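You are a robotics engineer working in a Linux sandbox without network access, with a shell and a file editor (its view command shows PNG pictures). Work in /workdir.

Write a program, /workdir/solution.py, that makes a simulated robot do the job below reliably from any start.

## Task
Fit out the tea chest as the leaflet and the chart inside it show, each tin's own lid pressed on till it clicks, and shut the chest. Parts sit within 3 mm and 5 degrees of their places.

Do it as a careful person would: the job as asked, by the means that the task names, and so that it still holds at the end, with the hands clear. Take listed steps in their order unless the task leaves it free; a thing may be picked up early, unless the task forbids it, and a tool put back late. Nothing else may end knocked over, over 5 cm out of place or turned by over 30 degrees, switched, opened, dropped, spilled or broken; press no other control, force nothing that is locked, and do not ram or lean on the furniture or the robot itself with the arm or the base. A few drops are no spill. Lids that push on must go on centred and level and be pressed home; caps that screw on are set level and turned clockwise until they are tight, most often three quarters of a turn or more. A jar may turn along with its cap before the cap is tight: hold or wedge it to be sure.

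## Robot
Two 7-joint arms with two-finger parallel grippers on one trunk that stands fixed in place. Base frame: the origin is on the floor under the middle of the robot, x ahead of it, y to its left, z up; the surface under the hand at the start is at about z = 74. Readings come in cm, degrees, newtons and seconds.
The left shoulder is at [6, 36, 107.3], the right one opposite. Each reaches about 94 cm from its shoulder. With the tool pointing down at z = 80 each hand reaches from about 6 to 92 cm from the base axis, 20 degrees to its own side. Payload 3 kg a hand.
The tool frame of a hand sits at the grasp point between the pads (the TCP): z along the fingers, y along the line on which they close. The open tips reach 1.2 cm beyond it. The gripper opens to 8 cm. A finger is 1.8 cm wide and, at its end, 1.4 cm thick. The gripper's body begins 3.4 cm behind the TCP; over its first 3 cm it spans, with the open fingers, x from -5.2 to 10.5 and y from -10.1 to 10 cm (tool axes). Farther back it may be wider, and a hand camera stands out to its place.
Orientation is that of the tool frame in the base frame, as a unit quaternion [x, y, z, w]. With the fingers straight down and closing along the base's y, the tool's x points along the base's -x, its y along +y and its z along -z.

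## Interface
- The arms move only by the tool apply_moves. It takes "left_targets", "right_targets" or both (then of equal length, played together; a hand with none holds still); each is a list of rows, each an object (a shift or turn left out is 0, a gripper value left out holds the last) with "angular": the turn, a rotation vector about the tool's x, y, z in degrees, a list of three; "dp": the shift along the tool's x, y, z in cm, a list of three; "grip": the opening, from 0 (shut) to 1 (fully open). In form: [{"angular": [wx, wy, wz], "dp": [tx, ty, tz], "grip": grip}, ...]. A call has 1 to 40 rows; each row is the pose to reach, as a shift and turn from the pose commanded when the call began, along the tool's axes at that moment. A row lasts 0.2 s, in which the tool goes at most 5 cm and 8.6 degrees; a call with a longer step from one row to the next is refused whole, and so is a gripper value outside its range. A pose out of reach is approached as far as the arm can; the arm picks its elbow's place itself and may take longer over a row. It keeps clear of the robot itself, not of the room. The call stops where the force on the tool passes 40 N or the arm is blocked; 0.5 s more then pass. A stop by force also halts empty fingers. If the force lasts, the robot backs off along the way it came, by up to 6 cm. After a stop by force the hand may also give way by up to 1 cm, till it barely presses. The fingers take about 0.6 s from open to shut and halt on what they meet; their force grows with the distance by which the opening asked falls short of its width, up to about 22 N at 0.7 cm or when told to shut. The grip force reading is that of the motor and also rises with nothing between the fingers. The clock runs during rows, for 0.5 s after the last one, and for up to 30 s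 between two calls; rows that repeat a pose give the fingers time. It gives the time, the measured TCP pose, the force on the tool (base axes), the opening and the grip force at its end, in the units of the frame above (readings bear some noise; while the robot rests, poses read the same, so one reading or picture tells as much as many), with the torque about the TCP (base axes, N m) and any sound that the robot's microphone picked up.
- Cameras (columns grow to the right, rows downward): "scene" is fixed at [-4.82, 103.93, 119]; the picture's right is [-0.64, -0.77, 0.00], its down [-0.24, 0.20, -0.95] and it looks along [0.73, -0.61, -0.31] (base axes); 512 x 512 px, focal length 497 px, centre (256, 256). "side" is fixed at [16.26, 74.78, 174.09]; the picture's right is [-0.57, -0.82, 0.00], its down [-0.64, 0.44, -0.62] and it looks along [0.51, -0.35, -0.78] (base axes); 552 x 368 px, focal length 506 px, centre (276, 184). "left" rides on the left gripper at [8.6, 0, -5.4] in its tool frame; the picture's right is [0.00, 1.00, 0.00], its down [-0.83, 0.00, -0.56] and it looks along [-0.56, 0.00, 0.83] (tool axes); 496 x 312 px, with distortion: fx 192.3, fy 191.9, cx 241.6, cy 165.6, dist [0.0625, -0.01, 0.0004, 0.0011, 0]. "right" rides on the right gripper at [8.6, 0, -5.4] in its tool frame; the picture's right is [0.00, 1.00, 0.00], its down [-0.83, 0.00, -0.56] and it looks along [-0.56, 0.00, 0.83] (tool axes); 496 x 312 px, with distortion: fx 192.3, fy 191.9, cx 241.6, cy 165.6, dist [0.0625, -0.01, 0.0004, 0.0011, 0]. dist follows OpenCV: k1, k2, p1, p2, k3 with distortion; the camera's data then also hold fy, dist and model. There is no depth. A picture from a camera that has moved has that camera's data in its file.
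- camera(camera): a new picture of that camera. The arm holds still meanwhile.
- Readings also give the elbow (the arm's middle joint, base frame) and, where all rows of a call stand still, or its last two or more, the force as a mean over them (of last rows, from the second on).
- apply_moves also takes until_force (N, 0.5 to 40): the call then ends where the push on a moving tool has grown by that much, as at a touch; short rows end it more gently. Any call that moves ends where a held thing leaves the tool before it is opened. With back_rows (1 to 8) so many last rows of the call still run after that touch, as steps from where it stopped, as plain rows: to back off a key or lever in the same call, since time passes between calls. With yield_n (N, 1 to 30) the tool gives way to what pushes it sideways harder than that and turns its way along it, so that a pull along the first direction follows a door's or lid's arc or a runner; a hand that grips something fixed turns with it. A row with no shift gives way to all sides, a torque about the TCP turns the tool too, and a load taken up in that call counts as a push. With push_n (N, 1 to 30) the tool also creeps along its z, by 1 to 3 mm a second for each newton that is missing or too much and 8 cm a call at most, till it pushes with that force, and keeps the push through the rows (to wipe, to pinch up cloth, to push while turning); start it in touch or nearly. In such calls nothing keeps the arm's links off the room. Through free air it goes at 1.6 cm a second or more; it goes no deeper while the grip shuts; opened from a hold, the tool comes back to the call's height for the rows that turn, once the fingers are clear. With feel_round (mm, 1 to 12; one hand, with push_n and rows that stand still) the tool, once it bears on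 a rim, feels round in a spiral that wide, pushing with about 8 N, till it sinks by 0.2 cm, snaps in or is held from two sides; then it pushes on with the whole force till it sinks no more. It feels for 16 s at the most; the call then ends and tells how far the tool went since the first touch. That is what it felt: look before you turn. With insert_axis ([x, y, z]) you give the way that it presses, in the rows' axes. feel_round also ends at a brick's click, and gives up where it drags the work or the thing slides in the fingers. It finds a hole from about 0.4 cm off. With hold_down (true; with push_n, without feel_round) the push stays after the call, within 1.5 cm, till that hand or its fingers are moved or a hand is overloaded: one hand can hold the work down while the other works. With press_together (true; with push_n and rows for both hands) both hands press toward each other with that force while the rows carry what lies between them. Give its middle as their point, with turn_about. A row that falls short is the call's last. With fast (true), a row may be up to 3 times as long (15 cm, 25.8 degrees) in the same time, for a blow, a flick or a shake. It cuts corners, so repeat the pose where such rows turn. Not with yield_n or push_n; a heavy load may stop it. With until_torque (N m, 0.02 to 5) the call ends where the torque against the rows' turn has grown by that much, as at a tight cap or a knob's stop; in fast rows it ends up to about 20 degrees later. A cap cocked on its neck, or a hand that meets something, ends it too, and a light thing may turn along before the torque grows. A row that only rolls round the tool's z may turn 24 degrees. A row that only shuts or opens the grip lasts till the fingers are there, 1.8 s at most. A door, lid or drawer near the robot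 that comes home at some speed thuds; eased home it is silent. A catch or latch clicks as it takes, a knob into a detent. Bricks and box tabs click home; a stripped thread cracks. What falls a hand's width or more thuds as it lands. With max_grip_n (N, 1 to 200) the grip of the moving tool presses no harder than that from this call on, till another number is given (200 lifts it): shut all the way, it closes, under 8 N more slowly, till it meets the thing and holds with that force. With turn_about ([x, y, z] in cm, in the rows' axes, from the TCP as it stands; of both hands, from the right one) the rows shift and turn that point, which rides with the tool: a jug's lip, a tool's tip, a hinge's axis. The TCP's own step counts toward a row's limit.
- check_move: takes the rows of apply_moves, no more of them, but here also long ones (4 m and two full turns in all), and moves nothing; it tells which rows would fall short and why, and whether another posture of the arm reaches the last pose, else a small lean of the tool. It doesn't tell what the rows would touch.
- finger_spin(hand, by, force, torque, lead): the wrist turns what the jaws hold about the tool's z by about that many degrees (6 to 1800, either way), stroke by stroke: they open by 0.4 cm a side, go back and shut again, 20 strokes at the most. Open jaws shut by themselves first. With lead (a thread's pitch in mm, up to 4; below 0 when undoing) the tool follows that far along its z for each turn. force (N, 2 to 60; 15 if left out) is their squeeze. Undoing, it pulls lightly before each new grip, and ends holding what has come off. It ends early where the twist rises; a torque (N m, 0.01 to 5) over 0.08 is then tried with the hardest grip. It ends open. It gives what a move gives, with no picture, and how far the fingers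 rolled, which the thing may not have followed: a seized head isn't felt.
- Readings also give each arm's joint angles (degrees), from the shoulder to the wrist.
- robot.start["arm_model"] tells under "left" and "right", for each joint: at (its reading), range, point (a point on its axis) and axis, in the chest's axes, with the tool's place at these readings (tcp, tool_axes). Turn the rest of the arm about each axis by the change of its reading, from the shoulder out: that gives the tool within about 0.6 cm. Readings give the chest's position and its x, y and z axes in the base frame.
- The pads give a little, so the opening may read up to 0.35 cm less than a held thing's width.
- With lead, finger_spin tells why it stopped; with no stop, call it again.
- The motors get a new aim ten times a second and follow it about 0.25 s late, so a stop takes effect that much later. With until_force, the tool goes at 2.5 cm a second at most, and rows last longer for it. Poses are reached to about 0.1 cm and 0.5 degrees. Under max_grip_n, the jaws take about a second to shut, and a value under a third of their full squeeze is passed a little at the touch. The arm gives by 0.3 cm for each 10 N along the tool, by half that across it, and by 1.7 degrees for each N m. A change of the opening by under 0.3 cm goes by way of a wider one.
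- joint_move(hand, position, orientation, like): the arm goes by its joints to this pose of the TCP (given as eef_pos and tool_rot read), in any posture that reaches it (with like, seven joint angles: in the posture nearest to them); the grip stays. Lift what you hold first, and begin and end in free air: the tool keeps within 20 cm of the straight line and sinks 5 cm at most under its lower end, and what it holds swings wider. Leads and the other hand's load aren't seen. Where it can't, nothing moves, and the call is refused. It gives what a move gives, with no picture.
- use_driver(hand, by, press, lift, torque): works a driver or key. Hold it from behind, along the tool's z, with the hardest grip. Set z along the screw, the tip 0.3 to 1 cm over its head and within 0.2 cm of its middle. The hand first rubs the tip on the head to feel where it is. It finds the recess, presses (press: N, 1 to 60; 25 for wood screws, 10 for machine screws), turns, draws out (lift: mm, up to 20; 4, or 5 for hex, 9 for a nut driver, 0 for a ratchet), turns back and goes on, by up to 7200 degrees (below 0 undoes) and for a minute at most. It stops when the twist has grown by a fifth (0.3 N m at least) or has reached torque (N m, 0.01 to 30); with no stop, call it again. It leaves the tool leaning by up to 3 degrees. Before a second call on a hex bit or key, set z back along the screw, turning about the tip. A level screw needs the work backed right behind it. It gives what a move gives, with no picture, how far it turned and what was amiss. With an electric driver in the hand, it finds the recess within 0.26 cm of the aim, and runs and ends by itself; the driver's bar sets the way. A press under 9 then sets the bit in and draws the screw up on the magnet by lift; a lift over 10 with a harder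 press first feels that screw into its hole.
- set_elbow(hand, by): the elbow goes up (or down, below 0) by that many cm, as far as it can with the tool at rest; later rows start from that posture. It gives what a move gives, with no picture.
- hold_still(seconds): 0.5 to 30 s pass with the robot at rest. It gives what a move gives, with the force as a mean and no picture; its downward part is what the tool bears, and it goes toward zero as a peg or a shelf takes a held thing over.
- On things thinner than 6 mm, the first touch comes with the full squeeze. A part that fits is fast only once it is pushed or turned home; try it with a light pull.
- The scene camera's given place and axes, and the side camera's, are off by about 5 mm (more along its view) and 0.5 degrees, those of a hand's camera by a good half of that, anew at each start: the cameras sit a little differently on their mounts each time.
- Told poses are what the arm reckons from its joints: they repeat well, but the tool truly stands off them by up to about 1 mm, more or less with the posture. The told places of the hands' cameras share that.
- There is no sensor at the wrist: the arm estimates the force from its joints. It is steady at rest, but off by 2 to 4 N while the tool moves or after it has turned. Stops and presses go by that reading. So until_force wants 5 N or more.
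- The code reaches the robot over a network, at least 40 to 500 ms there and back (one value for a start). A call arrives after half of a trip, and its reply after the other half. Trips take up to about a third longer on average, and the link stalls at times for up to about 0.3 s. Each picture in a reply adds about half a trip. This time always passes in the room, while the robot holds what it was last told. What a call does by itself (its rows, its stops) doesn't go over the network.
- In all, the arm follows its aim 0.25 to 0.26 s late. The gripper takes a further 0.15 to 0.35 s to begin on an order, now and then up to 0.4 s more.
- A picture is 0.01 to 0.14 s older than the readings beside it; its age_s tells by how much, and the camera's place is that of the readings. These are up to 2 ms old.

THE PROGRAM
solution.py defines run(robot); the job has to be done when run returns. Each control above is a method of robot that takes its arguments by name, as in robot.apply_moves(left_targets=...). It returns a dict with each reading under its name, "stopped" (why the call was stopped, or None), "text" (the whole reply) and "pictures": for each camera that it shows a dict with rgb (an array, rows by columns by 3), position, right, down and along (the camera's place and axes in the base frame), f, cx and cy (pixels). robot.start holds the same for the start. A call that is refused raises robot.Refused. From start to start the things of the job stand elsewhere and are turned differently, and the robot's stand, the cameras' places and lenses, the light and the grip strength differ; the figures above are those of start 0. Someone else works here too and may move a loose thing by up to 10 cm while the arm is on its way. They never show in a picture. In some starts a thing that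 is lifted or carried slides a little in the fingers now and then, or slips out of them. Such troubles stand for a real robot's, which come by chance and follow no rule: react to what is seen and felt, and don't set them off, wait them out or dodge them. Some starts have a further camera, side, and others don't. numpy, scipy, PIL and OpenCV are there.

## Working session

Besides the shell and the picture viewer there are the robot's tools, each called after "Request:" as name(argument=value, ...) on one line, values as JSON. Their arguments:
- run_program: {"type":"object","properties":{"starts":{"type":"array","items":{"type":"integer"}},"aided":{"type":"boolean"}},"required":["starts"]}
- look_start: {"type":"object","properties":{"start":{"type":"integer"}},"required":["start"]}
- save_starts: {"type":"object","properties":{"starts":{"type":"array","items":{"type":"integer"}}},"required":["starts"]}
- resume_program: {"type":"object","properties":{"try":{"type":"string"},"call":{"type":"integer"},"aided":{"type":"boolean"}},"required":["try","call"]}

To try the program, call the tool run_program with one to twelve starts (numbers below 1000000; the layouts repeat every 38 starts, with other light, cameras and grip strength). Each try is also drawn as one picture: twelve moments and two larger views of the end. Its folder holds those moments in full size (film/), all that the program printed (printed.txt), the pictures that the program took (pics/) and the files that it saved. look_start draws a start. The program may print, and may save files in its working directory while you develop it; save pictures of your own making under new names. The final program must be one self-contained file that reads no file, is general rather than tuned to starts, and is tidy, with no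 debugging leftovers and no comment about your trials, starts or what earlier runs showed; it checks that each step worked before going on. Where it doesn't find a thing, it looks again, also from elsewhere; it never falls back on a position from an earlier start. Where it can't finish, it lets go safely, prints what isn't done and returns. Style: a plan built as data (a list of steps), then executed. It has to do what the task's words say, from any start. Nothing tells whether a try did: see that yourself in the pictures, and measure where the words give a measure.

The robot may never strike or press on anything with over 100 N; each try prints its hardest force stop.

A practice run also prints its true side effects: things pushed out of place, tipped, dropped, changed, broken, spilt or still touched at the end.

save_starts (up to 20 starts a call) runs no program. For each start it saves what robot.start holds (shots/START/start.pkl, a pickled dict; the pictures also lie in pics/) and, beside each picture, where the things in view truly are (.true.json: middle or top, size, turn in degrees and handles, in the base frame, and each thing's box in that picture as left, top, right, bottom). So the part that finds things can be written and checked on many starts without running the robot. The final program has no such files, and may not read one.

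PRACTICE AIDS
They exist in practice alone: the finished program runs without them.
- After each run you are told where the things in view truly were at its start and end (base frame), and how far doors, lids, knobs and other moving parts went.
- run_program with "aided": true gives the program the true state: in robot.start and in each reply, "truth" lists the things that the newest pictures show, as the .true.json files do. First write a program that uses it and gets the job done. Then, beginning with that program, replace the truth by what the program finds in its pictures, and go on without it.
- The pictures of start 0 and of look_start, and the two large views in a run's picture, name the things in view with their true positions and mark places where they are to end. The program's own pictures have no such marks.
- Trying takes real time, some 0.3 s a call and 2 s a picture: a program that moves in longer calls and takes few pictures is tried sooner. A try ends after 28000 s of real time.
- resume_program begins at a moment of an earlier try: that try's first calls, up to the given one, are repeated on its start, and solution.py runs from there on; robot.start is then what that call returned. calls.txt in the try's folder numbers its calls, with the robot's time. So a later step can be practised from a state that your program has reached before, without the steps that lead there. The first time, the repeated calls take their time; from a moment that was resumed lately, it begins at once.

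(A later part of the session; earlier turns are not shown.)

```bash
cd /workdir; cat src/p6_job.py
```

```text
# ------------------------------------------------------------------ the steps

ENTRY = RIM - FLOOR
LID_SEAT = 5.2      # height of a lid's lower edge on its tin
PEEP = 3.4          # a thing lifted so far shows its label and is still in its cell
HOVER = 3.5         # height of the last look over a grip
CENTRED = 0.17      # a thing this near the middle of its cell is left alone
REACH_KEPT = 2.0    # the reach that the arm keeps in hand at the knob
SINGLE_VIEW = np.array([0.5, 1, 0.5, 1, 0.5, 0.5])      # how far one view is trusted, along and about the tool's axes
HUNTING_LOOKS = [*((heading, tool(Z * 20, 0, -8)) for heading in (-65, 0, 65)), (-20, tool((-8, 0, 14), 0, 12))]
HUNTING_GROUND = [(64, 14), (64, 38), (66, -10), (68, 62), (82, 10), (84, 44)]
MEETING = np.array([55, 13, 24])    # where the hands pass a thing on, with the height over the table


def cell_place(row, column):
    return Pose(((0.5 - row) * CELL, (1.5 - column) * CELL, FLOOR))


def plate_grip(plate):
    return tool((0, plate.offset, plate.height - 0.5), -90, 15)


class Job(Bench):

    def look_round(self):
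        self.left.mount = Pose()
        views = self.find_chest()
        chart = self.read_chart(self.calibrate(views))
        views += self.sweep(LOW_SURVEY)
        self.find_tray(views)
        self.take_stock(views)
        self.chart = chart

    def stand_back(self, empty_handed):
        """Gets both hands clear. With empty_handed, what is held is put back where it was taken."""
        if self.load and not self.holding():
            thing, self.load = self.load, None
            if not thing.fitted:
                thing.pose = self.left.pose * self.in_hand
                thing.lose()
        if self.load and self.load.fitted:
            self.left.feel(self.left.pose.moved(Z * (self.table + FLOOR - 0.3 - self.held().p[2])), 0.6)
            self.let_go(self.left.opening + 0.8)
        if self.chest:
            self.get_clear()
        self.park_right()
        if self.load and (empty_handed or self.load.lost_at):
            self.put_back()

    def recover(self, afresh):
        self.stand_back(afresh)
        if self.chart:
            self.survey()
        if afresh and self.wanted and not self.wanted.fitted:
            self.wanted.lose()

    def wind_up(self):
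        """Leaves unfinished work with empty hands, and the tray where it was."""
        self.stand_back(True)
        if self.tray and np.linalg.norm(self.tray.p - self.tray_home.p) > 3:
            self.return_tray()

    def draw_chest(self):
        """Where the chest stands at the end of the arm's reach, draws it a little nearer by its front wall."""
        hand, grip = self.left, tool((-(CHEST_HALF[0] + LINER_HALF[0]) / 2, 0, RIM - 0.4), -90, 15)
        if hand.spare_reach(self.chest * Pose(Z * FLOOR) * plate_grip(LONG)) > 4:
            return
        self.check_chest(self.look_from([(self.chest * grip).moved(Z * HOVER)], 3.5))
        self.go(self.chest * grip, step=0.5, until_force=GUARD)
        hand.grip(0)
        drawn = self.chest * Pose(X * -4.5)
        hand.move(drawn * grip, step=0.5)
        hand.grip(3.5)
        self.follow_chest(drawn)
        self.check_chest(self.look_from([self.chest * CHEST_LOOKS[1]]))

    # ---- the tray

    def slide_tray(self, goal):
        """The right hand takes the tray by the rails of its nearest holder."""
        grip = Pose((*HOLDERS["first short divider"], 0)) * tool((0, -2.6, TRAY_TOP + 1.6), 90, 8)
        hand, start = self.right, self.tray * grip
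        self.travel(self.chest * tool((-10, 4, 18), -40, 10), opening=8)
        if hand.move(start.moved(Z * 16), start.moved(Z * 3.6), opening=3.3):
            hand.settle(start.moved(Z * 3.2))
            if hand.move(start, step=0.5, until_force=GUARD):
                hand.grip(0)
                if abs(hand.opening - RAILS_WIDTH) < 0.4:
                    hand.move(hand.pose.moved(Z * 0.03), goal * grip, step=0.8)
                    self.follow_tray(Pose.flat(*(hand.pose * grip.inverse()).p[:2], self.table, goal.yaw))
                hand.grip(3.3)
        hand.move(hand.pose.moved(Z * 4), hand.pose.moved(Z * 16), PARKED)
        view = self.look_from([self.tray * tool((-5, y, z), -25, 0) for y, z in ((6, 20), (2, 20), (6, 26))])
        found = fit([view], lambda eye: tray_outline(()), self.tray, (1, 1, 0, 0, 0, 3), (10, 6, 3, 2))
        self.follow_tray(found.pose)
        if found.support < 0.5 or np.linalg.norm(self.tray.p - goal.p) > 1.5:
            raise Setback("the tray is not where it should be")

    def draw_tray(self):
        """Draws it just so far that the left hand reaches each divider and keeps clear of the chest."""
        plates = [thing for thing in self.things.values() if isinstance(thing.shape, Plate)]
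        grips = [plate.pose * plate_grip(plate.shape) for plate in plates if not plate.fitted]
        loose = [thing for thing in self.things.values() if not thing.fitted]

        def merit(place):
            poses = [grip.moved(place.p - self.tray.p + Z * z) for grip in grips for z in (0, 4, 8)]
            return (min(*map(self.left.spare_reach, poses[::3]), self.room(poses, 2.8, loose) - 0.5, 1.2)
                    - 0.01 * np.linalg.norm(place.p - self.tray_home.p))

        self.slide_tray(max((self.tray_home.moved((-x, -y, 0)) for x in range(6, 16) for y in range(8)), key=merit))

    def return_tray(self):
        self.slide_tray(self.tray_home)

    # ---- picking up and putting down

    def pick(self, thing, grip, lift=2.0):
        """Goes down from over the grip, shuts and lifts."""
        hand = self.left
        self.go(grip, step=0.5, until_force=GUARD)
        held = hand.pose.inverse() * thing.pose
        self.seize(thing, held.moved(-Y * held(Z * thing.shape.height)[1]), 2 * thing.shape.radius, 0.6)
        self.go(hand.pose.moved(Z * lift), step=0.7)

    def seize(self, thing, in_hand, width, slack):
        """Shuts the left hand on a thing of that width."""
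        hand, opening = self.left, self.left.opening
        hand.grip(0)
        if not self.holding() or abs(hand.opening - width) > slack:
            hand.grip(opening)
            raise Setback(f"the fingers missed the {thing.name}")
        self.load, self.in_hand, self.taken_from = thing, in_hand, hand.pose * in_hand

    def put_back(self):
        """Sets the load down where it was taken, feeling from side to side for a holder."""
        hand, goal = self.left, self.taken_from * self.in_hand.inverse()
        self.travel(goal.moved(Z * 3))
        hand.settle(goal.moved(Z * 2))
        feeling = [goal.moved(Z * z + goal.R[:, 1] * 0.2 * (-1) ** k) for k, z in enumerate(np.arange(1.5, 0.6, -0.15))]
        hand.move(*feeling, goal.moved(Z * 0.5), goal.moved(Z * -0.3), step=0.15, until_force=GUARD + 3)
        self.let_go(hand.opening + 1.6)
        self.go(hand.pose.moved(Z * 3), step=1.2)

    def bring(self, place, shift=0):
        """The pose of the hand that holds its load at a place in the chest, or so far from it."""
        return self.chest * place.moved(shift) * self.in_hand.inverse()

    def height_over(self, place):
        return self.held().p[2] - self.table - place.p[2]

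    def check_load(self, views):
        """Finds how the load sits in the fingers. Gives the angle by which it has swung between them."""
        held, thing, hand = self.in_hand, self.load, self.left

        def outline(eye):
            return placed(thing.shape.outline(held.inverse()(eye)), held)

        def best(guesses, spans=(8, 5, 3, 2)):
            return max((fit(views, outline, guess, (0.3, 0.12, 0.3, 0.7, 3, 0.7), spans) for guess in guesses),
                       key=lambda found: found.count)

        found = best(hand.pose.nudged((0, 0, slid, 0, swung, 0)) for slid in (0, 0.5) for swung in (0, -4, 4, -9, 9))
        found = best([found.pose * Pose(0.12 * way) for way in (0 * X, X, -X, Y, -Y, Z, -Z)])
        found = best([found.pose], (2, 1.5))
        if found.support < 0.45:
            raise Setback(f"the {thing.name} is not to be seen in the fingers")
        change = hand.pose.inverse() * found.pose
        _say("   in hand", _r(change.p), _r(change.spin(), 1), round(found.support, 2), found.count)
        clear = len(views) > 1 or np.linalg.norm(change.p) > 0.4 or np.linalg.norm(change.spin()) > 2.5
        self.in_hand = Pose().nudged((1 if clear else SINGLE_VIEW) * np.r_[change.p, change.spin()]) * held
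        turned = label_yaw(views[0], thing, found.pose * held) if thing.label else None
        if thing.label: _say("   held label", turned, 1)
        if turned is not None:
            if abs(turned) > 15:
                raise Setback(f"the {thing.name} has turned in the fingers")
            self.in_hand = self.in_hand * Pose.flat(0, 0, 0, turned)
        return change.spin()[1]

    def let_go(self, opening):
        self.load.pose, self.load = self.held(), None
        self.left.grip(opening)

    # ---- things that have fallen or strayed

    def look_over(self, spot):
        """Views of a spot on the table from all round, which know what may hide a thing there."""
        nearer, views = unit((self.left.shoulder - spot) * (1, 1, 0)), []
        known = self.ground() + self.bodies([thing for thing in self.things.values() if thing.lost_at])
        for heading, look in HUNTING_LOOKS:
            poses = [Pose.flat(*(spot + k * nearer), heading) * look.nudged((0, 0, 0, 0, -k, 0))
                     for k in range(0, 19, 3)]
            if max(map(self.fitness, poses)) > 0.5:
                views.append(self.look_from(poses).beyond(known))
        return views

    def hunt(self, thing):
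        """Looks for a thing, however it lies: first where it was last, then all over the table."""
        likely = 0.45 if isinstance(thing.shape, Plate) else 0.28
        before, middle, best = thing.lost_at, Z * thing.shape.height / 2, (likely, None)
        thing.lose()
        for spot in [pose(middle) for pose in dict.fromkeys([thing.lost_at, before]) if pose] + HUNTING_GROUND:
            for _ in range(3):
                spot = np.array([*spot[:2], self.table])
                views = self.look_over(spot)
                if len(views) < 2:
                    break
                pose, merit = locate(views, thing, spot)
                _say("   hunt", thing.name, _r(spot, 0), _r(pose(middle), 1), round(pose.tilt), round(pose.yaw), round(merit, 2))
                if merit < likely - 0.06 or self.left.spare_reach(tool(pose(middle), 0, 20)) < -3:
                    break
                if np.linalg.norm((pose(middle) - spot)[:2]) < 6:
                    best = max(best, (merit, pose), key=lambda find: find[0])
                    break
                spot = pose(middle)
            if best[0] > likely + 0.12:
                break
        thing.pose = best[1]
        if thing.pose is None:
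            raise Missing(f"the {thing.name} is not to be seen")

    def fetch(self, thing):
        """Sees to it that the thing is known to stand upright, on the table or a tray."""
        self.wanted = thing
        if thing.pose is not None and not thing.lost_at:
            return
        self.hunt(thing)
        pose = thing.pose
        outside = pose.p[2] < self.table + TRAY_TOP + 0.4 and CHEST_BOX.gap(self.chest.inverse()(pose.p)) > 0
        crosswise = isinstance(thing.shape, Plate) and abs(wrap(pose.yaw, 180)) > 20
        if pose.tilt < 4 and outside and not crosswise:
            thing.pose, thing.lost_at = Pose.flat(*pose(Z)[:2], self.surface(pose), wrap(pose.yaw, 180)), None
        else:
            self.set_up(thing)

    def space(self, hand, pose, opening, thing):
        """The room that a hand has at a pose low over the table, with a thing between its fingers."""
        points = pose(hand_points(opening))
        return min(gap(points, self.bodies([thing])), gap(points + Z * 0.35, self.ground()), hand.spare_reach(pose))

    def grips_at(self, thing, pose, grips):
        """Those of the grips for which the left hand has room on a thing at this pose, each with its merit."""
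        for grip in grips:
            goal = pose * grip.pose
            if goal.tilt < 135:
                continue
            space = min(self.space(self.left, goal * Pose(Z * z), grip.width + 1.4, thing) for z in (0, -3))
            least = min(space, thing.shape.gap(grip.pose(BODY_POINTS)).min(), 0.4)
            handy = grip.pose.tilt > 145 and not (thing.faces() and abs(grip.pose.heading + 10) > 80)
            if least > 0:
                yield (least + 0.03 * min(space, 1.5) + 0.2 * handy - 0.004 * grip.askew - 0.003 * (180 - goal.tilt)
                       - 0.01 * abs(grip.pose.p[1]) - 0.0002 * abs(goal.heading + 20)), grip

    def any_grip(self, thing):
        """The best way for the left hand to take a thing as it lies, or None if there is no room for any."""
        for _, grip in sorted(self.grips_at(thing, thing.pose, thing.shape.grips()), key=lambda option: -option[0]):
            if grip.pose.tilt > 145 or self.meeting(thing.shape, grip.settled or grip.pose, grip.width):
                _say("   any grip", _r(grip.pose.p), round(grip.pose.tilt), grip.askew, round((thing.pose * grip.pose).heading), round((thing.pose * grip.pose).tilt), _)
                return grip
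        return None

    def drag(self, thing):
        """The shut fingertips draw a thing to where the hand has room to take it."""
        hand, points = self.left, thing.pose(thing.shape.points())
        walls, grips = self.bodies([thing]) + self.ground(), thing.shape.grips()[::3]
        top = Pose((*points.mean(0)[:2], points[:, 2].max() + 1.2))
        start = max((top * tool(Z * 0, yaw, pitch) for yaw in range(-90, 91, 15) for pitch in (0, 10, 20)),
                    key=lambda pose: min(self.space(hand, pose, 0, thing), 1.0) + 0.01 * pose.tilt)

        def merit(way):
            room = min(min(gap(points + way * share + Z * 0.4, walls), hand.spare_reach(start.moved(way * share)))
                       for share in (0.3, 0.6, 1))
            if room < -0.1 or (top.p + way)[0] < min(top.p[0], TABLE_FRONT + 5):
                return -2 + min(room, 0)
            return max((merit for merit, _ in self.grips_at(thing, thing.pose.moved(way), grips)), default=-1)

        way = max((turn(Z, yaw) @ X * length for length in (2.5, 5) for yaw in range(0, 360, 45)), key=merit)
        _say("   note drag", _r(way), start.heading, start.tilt, merit(way))
        self.travel(start.moved(Z * 1), 0)
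        hand.play([{}] * 12, push_n=6)
        hand.move(hand.pose.moved(way), step=0.3, push_n=6)
        thing.pose = thing.pose.moved(way)

    def free_place(self, hand, thing, grip):
        """A place on the tray where that hand can stand the thing up, with its front to the robot if that is known."""
        others = self.bodies([thing]) + [(self.tray, box) for box in RAILS]
        places = [self.tray * Pose.flat(x, y, TRAY_TOP) for x in np.arange(-11.6, 0, 1.43)
< truncated lines 287-357 >
... or grip.pose).inverse()
        self.seize(thing, held, grip.width, 1.0)
        self.go(hand.pose.moved(Z * 3), step=0.7)
        if grip.pose.tilt > 145:
            grip = held.inverse()
            place = self.free_place(hand, thing, grip)
            self.travel((place * grip).moved(Z * 3))
        else:
            second, pose = self.meeting(thing.shape, grip.settled or grip.pose, grip.width)
            self.hand_over(second, pose)
            hand, grip = self.right, second.pose
            place = self.free_place(hand, thing, grip)
            over = (place * grip).moved(Z * 3)
            hand.move(Pose(hand.pose.p, over.R), over.moved(Z * 9), over, step=2.5)
        hand.feel((place * grip).moved(Z * -1), 1.6)
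        thing.pose, self.load = hand.pose * grip.inverse(), None
        stands = hand.opening > 0.25 and np.linalg.norm(thing.pose.p - place.p) < 1.2
        hand.grip(hand.opening + 1.2)
        hand.move(hand.pose.moved(Z * 3), step=0.6)
        hand.move(hand.pose.moved(Z * 8))
        self.park_right()
        if not stands:
            thing.lose()
            raise Setback(f"the {thing.name} was not stood up")
        thing.pose, thing.lost_at = Pose.flat(*place.p, self.tray.yaw), None

    # ---- the dividers

    def take_divider(self, thing):
        plate = thing.shape

        def outline(eye):
            return plate.outline(eye, RAIL_HEIGHT)

        self.fetch(thing)
        views = [self.look_from([thing.pose * tool((-4, y, z), -40, 10) for y, z in ((4, 12), (1, 12), (4, 18))])]
        thing.pose = fit(views, outline, thing.pose, (0.2, 0.6, 0, 0, 0, 1), (6, 4, 2, 1.5)).pose
        views.append(self.look_from([(thing.pose * plate_grip(plate)).moved(Z * HOVER)], 2.8))
        found = fit(views, outline, thing.pose, (0.2, 0.3, 0, 0, 0, 1), (4, 2, 1.5))
        if found.support < 0.5:
            thing.lose()
            raise Setback(f"the {thing.name} is not where it was")
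        thing.pose = found.pose
        self.go((thing.pose * plate_grip(plate)).moved(Z * 2.4), step=1.2)
        self.pick(thing, thing.pose * plate_grip(plate))

    def watch_divider(self):
        """Both cameras find the chest and the divider. Gives the angle by which that has swung."""
        views = [self.left.look(), self.right.look()]
        self.check_chest(views[0])
        fit([self.unobscured(views[1])], self.outline, self.chest, (0,) * 6, (10, 6, 4, 2, 1.5), calibrate=True)
        return self.check_load(views)

    def start_divider(self, place, feel):
        """The near corner goes into its groove and up to the groove's end; then the far one is lowered.
        Each feels so far to either side for its groove. Tells whether both are in."""
        hand, length = self.left, self.load.shape.length
        corner = Pose(Y * length / 2)

        def slanted(ahead, height, rise, near=0.0, far=0.0):
            slant = turn(Z, np.degrees((far - near) / length)) @ turn(X, -np.degrees(rise / length))
            return self.bring(place * corner * Pose((near, ahead, ENTRY + height), slant) * corner.inverse())

        self.watch_divider()
        self.go(slanted(-0.15, 0.3, 1.1), step=0.7)
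        hand.settle(slanted(-0.15, 0.3, 1.1))
        way = [(-0.15, -0.2, 1.1), (-0.15, -0.3, 1.1, feel), (-0.15, -0.4, 1.1, -feel), (-0.15, -0.5, 1.1),
               (0.2, -0.55, 1.1), (0.2, -0.6, 1.1), (0.2, -0.65, 0.45), (0.2, -0.65, 0.3, 0, feel),
               (0.2, -0.65, 0.15, 0, -feel), (0.2, -0.7, 0), (0.1, -1.1, 0)]
        hand.move(*itertools.starmap(slanted, way), step=0.15, until_force=14)
        swung = self.watch_divider()
        return abs(np.radians(swung)) * length < 0.7 and self.height_over(place) < ENTRY - 0.6

    def fit_divider(self, name, watch):
        thing, place, hand = self.things[name], GROOVES[name], self.left
        if thing.fitted:
            return
        if not self.load:
            self.take_divider(thing)
        self.travel(self.bring(place.moved((-1, 0, ENTRY + 0.9))))
        self.right.move((self.chest * watch).moved((-4, -15, 3)), self.chest * watch,
                        opening=0 if thing.shape is LONG else 8)
        for feel in (0, 0.2, 0.3):
            if self.start_divider(place, feel):
                break
            _say("   note missed")
            self.go(hand.pose.moved(Z * 2), step=0.7)
        else:
            raise Setback(f"the {name} missed its grooves")
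        hand.move(hand.pose.moved(Z * -(self.height_over(place) + 0.8)), step=0.25, until_force=18)
        if self.height_over(place) > 0.25:
            raise Setback(f"the {name} stuck in its grooves")
        self.let_go(2.2)
        thing.pose, thing.fitted = self.chest * place, True
        self.go(hand.pose.moved(Z * 2.5), hand.pose.moved(Z * 5 - self.chest.R[:, 0] * 2), step=1.5)
        self.park_right()

    # ---- tins, jar, infuser and lids

    def spot(self, thing, poses, opening=8):
        """Follows a turned thing by a close view, and gives that."""
        view = self.look_from(poses, opening).beyond(self.bodies([thing]))
        found = self.stand([view], thing, thing.pose)
        costs = {other: mismatch([view], found.pose, other) for other in self.peers(thing)}
        if found.support < 0.5 or found.count < 15 or costs[thing] > min(costs.values()) + 0.1:
            raise Setback(f"the {thing.name} is not where it was")
        thing.pose = found.pose
        return view

    def find_label(self, thing):
        """Looks at a thing from several sides, till two views agree on how it is turned."""
        yaws, front = [], Pose.flat(*thing.pose.p)
        for side in (-40, 40, -70, 70, -15, 15, -100, 100):
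            poses = [front * tool((0, 0, thing.shape.height + HOVER + up), side, 12) for up in (0, 3)]
            if max(map(self.fitness, poses)) < 0.7:
                continue
            view = self.spot(thing, poses)
            yaw = label_yaw(view, thing, Pose(thing.pose.p))
            _say("   label", yaw)
            if yaw is not None:
                yaw = yaws[0] + wrap(yaw - yaws[0]) if yaws else yaw
                agreeing = [other for other in yaws if abs(other - yaw) < 3.5]
                yaws.append(yaw)
                if agreeing:
                    yaws = [yaw, *agreeing]
                    break
        if not yaws:
            raise Setback(f"the label of the {thing.name} is not to be seen")
        thing.pose = Pose.flat(*thing.pose.p, np.median(yaws))

    def choose_grip(self, thing, place, way):
        """The grip, in the thing's frame, that leaves the most room at both ends, and the room for taking it.
        It comes from one side, so that the camera sees an end of the label."""
        shape = thing.shape
        depth = -0.25 if shape is LID else min(shape.height + FLOOR - RIM - 1.55, 0.6)

        def room(poses, opening):
            return min(self.room(poses, 2 * shape.radius + opening, but=(thing, *([CHEST_BOX] if opening < 1 else []))),
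                       *(self.left.spare_reach(pose) for pose in poses))

        def taking(grip):
            return room([thing.pose * grip], 1.6)

        def putting(grip):
            return room([self.chest * place.moved(shift) * grip for shift in way], 0.7)

        def merit(grip):
            rooms = [putting(grip), *([taking(grip)] if thing.label else [])]
            return min(*rooms, 0.8) + 0.02 * min(rooms) - 0.002 * abs(grip.tilt - 168)

        grip = max((tool(Z * (shape.height - depth), side * yaw, pitch)
                    for side in (-1, 1) for yaw in range(30, 56, 5) for pitch in (8, 12, 16)), key=merit)
        if not thing.label:
            headings = sorted(range(-90, 91, 10), key=lambda heading: abs(heading + 10))
            thing.pose = Pose.flat(*thing.pose.p, 0)
            yaw = max((heading - grip.heading for heading in headings),
                      key=lambda yaw: min(taking(Pose.flat(0, 0, 0, yaw) * grip), 0.8 if shape is not LID else 0.2))
            thing.pose = Pose.flat(*thing.pose.p, yaw)
        _say("   grip", grip.heading, 180 - grip.tilt, taking(grip), putting(grip))
        return grip, taking(grip)

    def take_round(self, thing, place, way):
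        self.fetch(thing)
        for moves_left in (2, 1, 0):
            if thing.label:
                self.find_label(thing)
            grip, room = self.choose_grip(thing, place, way)
            if room > 0.05 and abs((thing.pose * grip).heading) < 110 or not moves_left:
                break
            self.set_up(thing)
        self.spot(thing, [(thing.pose * grip).moved(Z * HOVER)], 2 * thing.shape.radius + 1.6)
        self.go((thing.pose * grip).moved(Z * 2.4), step=1.2)
        self.pick(thing, thing.pose * grip)

    def set_down(self, place):
        """Lowers the load to the floor of its cell and lets go."""
        hand, thing = self.left, self.load
        hand.move(self.bring(place, Z * 0.3), step=0.5, until_force=GUARD)
        if self.height_over(place) > 0.6:
            raise Setback(f"the {thing.name} missed its cell")
        hand.settle(self.bring(place, Z * 0.25))
        hand.move(self.bring(place, Z * -0.4), step=0.15, until_force=5)
        self.let_go(2 * thing.shape.radius + 0.7)
        thing.pose, thing.fitted = Pose.flat(*thing.pose.p, thing.pose.yaw), True
        self.go(hand.pose.moved(Z * 2.0), step=0.5)

    def reseat(self, place):
        """Lifts the load within its cell, sees how it sits in the fingers, and sets it down afresh."""
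        self.go(self.left.pose.moved(Z * 0.3), self.bring(place, Z * PEEP), step=0.7)
        self.check_load([self.left.look().beyond(self.bodies() + self.ground())])
        self.set_down(place)

    def centre(self, thing, place):
        """Looks where a thing stands in its cell, and shifts it till it is in the middle."""
        for shifts_left in (2, 1, 0):
            view = self.look_from([self.bring(place, (-2, 0, 4.5))], 2 * thing.shape.radius + 0.7)
            self.check_chest(view)
            thing.pose.p[2] = self.table + place.p[2]
            guesses = [thing.pose, *(thing.pose.moved(turn(Z, yaw) @ X * 0.35) for yaw in range(0, 360, 60))]
            found = max((fit([view], lambda eye: thing.shape.outline(eye, ENTRY), guess, (0.3, 0.3, 0, 0, 0, 0),
                             (4, 3, 2, 1.5)) for guess in guesses), key=lambda found: found.count)
            if found.support < 0.4:
                raise Setback(f"the {thing.name} does not stand where it was put")
            thing.pose = found.pose
            off = (self.chest * place).inverse()(thing.pose.p)[:2]
            _say("   off", thing.name, _r(off))
            if np.linalg.norm(off) < CENTRED or not shifts_left:
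                break
            grip = thing.pose * self.in_hand.inverse()
            self.go(grip.moved(Z * 2.2), step=1.2)
            self.pick(thing, grip, 0.2)
            self.reseat(place)
            raise Setback(f"the {thing.name} is not in the middle of its cell")

    def insert(self, thing, place):
        way = [(-3, 0, CARRY - FLOOR), Z * (ENTRY + 0.6), Z * 2, Z * 0]
        if not self.load:
            self.take_round(thing, place, way)
        view = self.look_from([self.bring(place, way[0])])
        self.check_chest(view)
        self.check_load([view])
        self.go(self.bring(place, way[1]), step=1.2)
        self.set_down(place)

    def fit_item(self, cell):
        thing, place = self.chart[cell], cell_place(*cell)
        if not thing.fitted:
            self.insert(thing, place)
        self.centre(thing, place)

    def press_on(self, lid, tin, place):
        """Presses a lid on its tin till it clicks. From then on the two are one thing, which the hand holds."""
        hand, home, way = self.left, place.moved(Z * LID_SEAT), [(-2.5, 0, 6), Z * 1.6, Z * 0, Z * PEEP]
        if not self.load:
            self.take_round(lid, home, way)
        view = self.look_from([self.bring(home, way[0])])
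        self.check_chest(view)
        self.check_load([view])
        tin.pose = fit([view.without(self.held()(LID.points()))], lambda eye: TIN.outline(eye, ENTRY), tin.pose,
                       (0.2, 0.2, 0, 0, 0, 0), (3, 2, 1.5)).pose
        off = self.chest.inverse()(tin.pose.p) - place.p
        seat = home.moved(off * (1 - 0.08 / max(np.linalg.norm(off), 0.08)))
        self.go(self.bring(seat, way[1]), step=1.2)
        hand.settle(self.bring(seat, way[1]))
        hand.move(self.bring(seat, Z * -0.8), step=0.2, until_force=GUARD)
        if not hand.clicked():
            hand.play([{}], push_n=15, feel_round=4, insert_axis=(-Z @ hand.pose.R).tolist())
        if not hand.clicked():
            raise Setback(f"the {lid.name} did not click")
        del self.things[lid.name]
        tin.shape, tin.pose = SEALED_TIN, Pose((*self.held().p[:2], self.table + FLOOR), self.chest.R)
        self.load, self.in_hand = tin, hand.pose.inverse() * tin.pose

    def fit_lid(self, tea):
        tin = self.things[f"{tea} tin"]
        place = cell_place(*next(cell for cell, thing in self.chart.items() if thing is tin))
        if tin.shape is not SEALED_TIN:
            self.press_on(self.things[f"{tea} lid"], tin, place)
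            self.reseat(place)
        self.centre(tin, place)

    # ---- the cover

    def find_cover(self):
        """Sees how far the cover stands open."""
        views = self.sweep([self.chest * tool((-12, y, 17), -3 * y, 22) for y in (8, -8)])
        fits = [fit(views, cover_outline, self.chest * cover_frame(angle), (0.2, 0.2, 0, 0, 2, 0))
                for angle in range(0, 110, 3)]
        best = max(fits, key=lambda found: found.support)
        self.angle = (self.chest.inverse() * best.pose).spin()[1]
        _say("   cover", self.angle, best.support)

    def shut_chest(self):
        """Takes the cover by its knob and eases it home. The knob creeps towards the fingertips on the way."""
        hand = self.left

        def grip(angle):
            knob = cover_frame(angle)(KNOB - (0.45, 0, 0.5))
            poses = [self.chest * tool(knob, 0, pitch)
                     for pitch in np.linspace(np.interp(angle, (0, COVER_OPEN), (40, 20)), 40, 21)]
            return max(poses, key=lambda pose: min(hand.spare_reach(pose), REACH_KEPT))

        self.check_chest(self.look_from([self.chest * tool((-3, 0, 19), 0, 10)], 4))
        self.travel(grip(self.angle).moved(Z * 3))
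        self.go(grip(self.angle), step=0.5, until_force=GUARD)
        hand.grip(0)
        if abs(hand.opening - KNOB_WIDTH) < 0.5 and hand.move(*map(grip, np.arange(self.angle, 8, -2.5))):
            for angles in np.arange(8, -2, -0.25).reshape(-1, 5):
                if hand.force[2] > GUARD or not hand.move(*map(grip, angles)):
                    break
        hand.grip(4)
        self.go(hand.pose.nudged((0, 0, -5, 0, 0, 0)), step=1.5)
        self.angle = 0
        self.find_cover()
        if self.angle > 1.5:
            raise Setback("the cover is not down")
```

```bash
cd /workdir; sed -n 284,360p src/p6_job.py; cat src/p9_plan.py
```

```text
        """A place on the tray where that hand can stand the thing up, with its front to the robot if that is known."""
        others = self.bodies([thing]) + [(self.tray, box) for box in RAILS]
        places = [self.tray * Pose.flat(x, y, TRAY_TOP) for x in np.arange(-11.6, 0, 1.43)
                  for y in (range(-2, 3, 2) if thing.shape is LONG else np.arange(-9.2, 10, 2.3))]
        rooms = {place: min(gap(place(thing.shape.points()), others), 1.5)
                 - 0.01 * np.linalg.norm(place.p - self.tray.p) for place in places}

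        def merit(place, yaw):
            space = self.space(hand, place * Pose.flat(0, 0, 0, yaw) * grip, hand.opening + 1, thing)
            return min(space, rooms[place], 0.6) + 0.1 * rooms[place] - (0.003 if thing.faces() else 0.0001) * abs(yaw)

        yaws = range(-180, 180, 180 if isinstance(thing.shape, Plate) else 15)
        place, yaw = max(itertools.product(sorted(places, key=rooms.get)[-6:], yaws),
                         key=lambda option: merit(*option))
        _say("   place", _r(self.tray.inverse()(place.p)), yaw, merit(place, yaw))
        return place * Pose.flat(0, 0, 0, yaw)

    def meeting(self, shape, held, opening):
        """A grip of the right hand on the top of what the left hand holds so, and the thing's pose for it; or None."""
        holder, options = hand_solids(held, opening + 1.2), []
        for grip in shape.grips():
            if grip.pose.tilt < 145 or grip.askew or abs(grip.pose.p[1]) > 5:
                continue
            apart = min(gap(grip.pose(hand_points(grip.width + spare) - Z * back), holder)
                        for spare, back in ((0, 0), (2.4, 0), (2.4, 2)))
            across = unit(grip.pose.R[:, 2] - held.R[:, 2] + 1e-9)
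            for up in (-Z, *(turn(Z, yaw) @ X for yaw in range(0, 360, 45))):
                ahead = np.cross(across, held.R @ up)
                if apart < 0.2 or np.linalg.norm(ahead) < 0.2:
                    continue
                R = unit([ahead, across, np.cross(ahead, across)])
                pose = Pose(MEETING + Z * self.table - R @ (held.p + grip.pose.p) / 2, R)
                give, take = pose * held, pose * grip.pose
                room = min(apart, self.left.spare_reach(give), self.right.spare_reach(take), 0.8)
                if room > 0:
                    options.append((room + 0.01 * min(give.tilt, take.tilt, 125) + 0.004 * grip.pose.tilt
                                    - 0.002 * max(abs(give.heading + 20), abs(take.heading)), (grip, pose)))
        return max(options, key=lambda option: option[0], default=(0, None))[1]

    def hand_over(self, grip, pose):
        """The right hand takes the left hand's load by that grip and at that pose."""
        left, right = self.left, self.right
        give, take = pose * self.in_hand.inverse(), pose * grip.pose
        _say("   meeting", _r(grip.pose.p), grip.pose.tilt, [(round(p.heading), round(p.tilt)) for p in (give, take)])
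        midway, before = tool(give.p, give.heading - left.roll(give) / 2), take.nudged((0, 0, -7, 0, 0, 0))
        self.travel(midway)
        self.go(give, step=2.5)
        aside = tool(before.p - Y * 12, take.heading - right.roll(take) / 2)
        if not right.move(aside, before, opening=grip.width + 2.4):
            raise Setback(f"the right hand was {right.stopped}")
        right.move(take, step=0.6, until_force=GUARD)
        if np.linalg.norm(right.pose.p - take.p) < 0.5 and self.holding():
            right.grip(0)
        if not 0.25 < right.opening < grip.width + 0.6:
            right.grip(grip.width + 2.4)
            right.move(before, step=1.5)
            raise Setback(f"the right hand missed the {self.load.name}")
        self.let_go(left.opening + 1.2)
        left.move(left.pose.nudged((0, 0, -6, 0, 0, 0)), step=1.0)
        left.move(midway.moved((-4, 22, 6)))

    def set_up(self, thing):
        """Takes a thing as it lies and stands it on the tray; the right hand helps to turn it over."""
        hand, grip = self.left, self.any_grip(thing)
        if grip is None:
            self.drag(thing)
            raise Setback(f"the {thing.name} lay where the hand had no room to take it")
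        goal = thing.pose * grip.pose
        self.travel(goal.nudged((0, 0, -4, 0, 0, 0)), grip.width + 1.4)
        if not hand.feel(goal, 0.7):
            hand.move(hand.pose.nudged((0, 0, -0.12, 0, 0, 0)))
        if np.linalg.norm(hand.pose.p - goal.p) > 0.7:
            raise Setback(f"the fingers did not get round the {thing.name}")
        held = Pose(hand.pose.inverse()(goal.p)) * (grip.settled or grip.pose).inverse()
        self.seize(thing, held, grip.width, 1.0)
        self.go(hand.pose.moved(Z * 3), step=0.7)
        if grip.pose.tilt > 145:
# ------------------------------------------------------------------- the plan

TRIES, SEARCHES = 6, 2
PLAN = [
    ("find the chest and the parts, and read the chart", Job.look_round, ()),
    ("have the chest within reach", Job.draw_chest, ()),
    ("draw the tray of dividers within reach", Job.draw_tray, ()),
    ("fit the long divider", Job.fit_divider, ("long divider", tool((-15, -6, 11), 15, 28))),
    *((f"fit the {name}", Job.fit_divider, (name, tool((-7, place.p[1] - 17, 11), 65, 28)))
      for name, place in GROOVES.items() if "short" in name),
    ("push the tray back", Job.return_tray, ()),
    *((f"fill cell {column + 1} of the {('back', 'front')[row]} row", Job.fit_item, ((row, column),))
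      for row, column in CHART_DISCS),
    *((f"press the {tea} lid on", Job.fit_lid, (tea,)) for tea in TEAS),
    ("shut the chest", Job.shut_chest, ()),
]


def carry_out(job, task, step, arguments):
    """Tries a step till it works, with a fresh look at the table after each setback. Tells whether it did."""
    searches = 0
    for attempt in range(TRIES):
        try:
            if attempt:
                job.recover(afresh=attempt > 1)
            step(job, *arguments)
            return True
        except Setback as trouble:
            print(f"Trying to {task}: {trouble}.")
            searches += isinstance(trouble, Missing)
            if searches == SEARCHES:
                break
    return False


def run(robot):
    job = Job(robot)
    for done, entry in enumerate(PLAN):
        if not carry_out(job, *entry):
            print("Not done:", "; ".join(task for task, _, _ in PLAN[done:]))
            try:
                job.wind_up()
            except Setback as trouble:
                print(f"Trying to wind up: {trouble}.")
            return
    print("The tea chest is fitted out and shut.")
```

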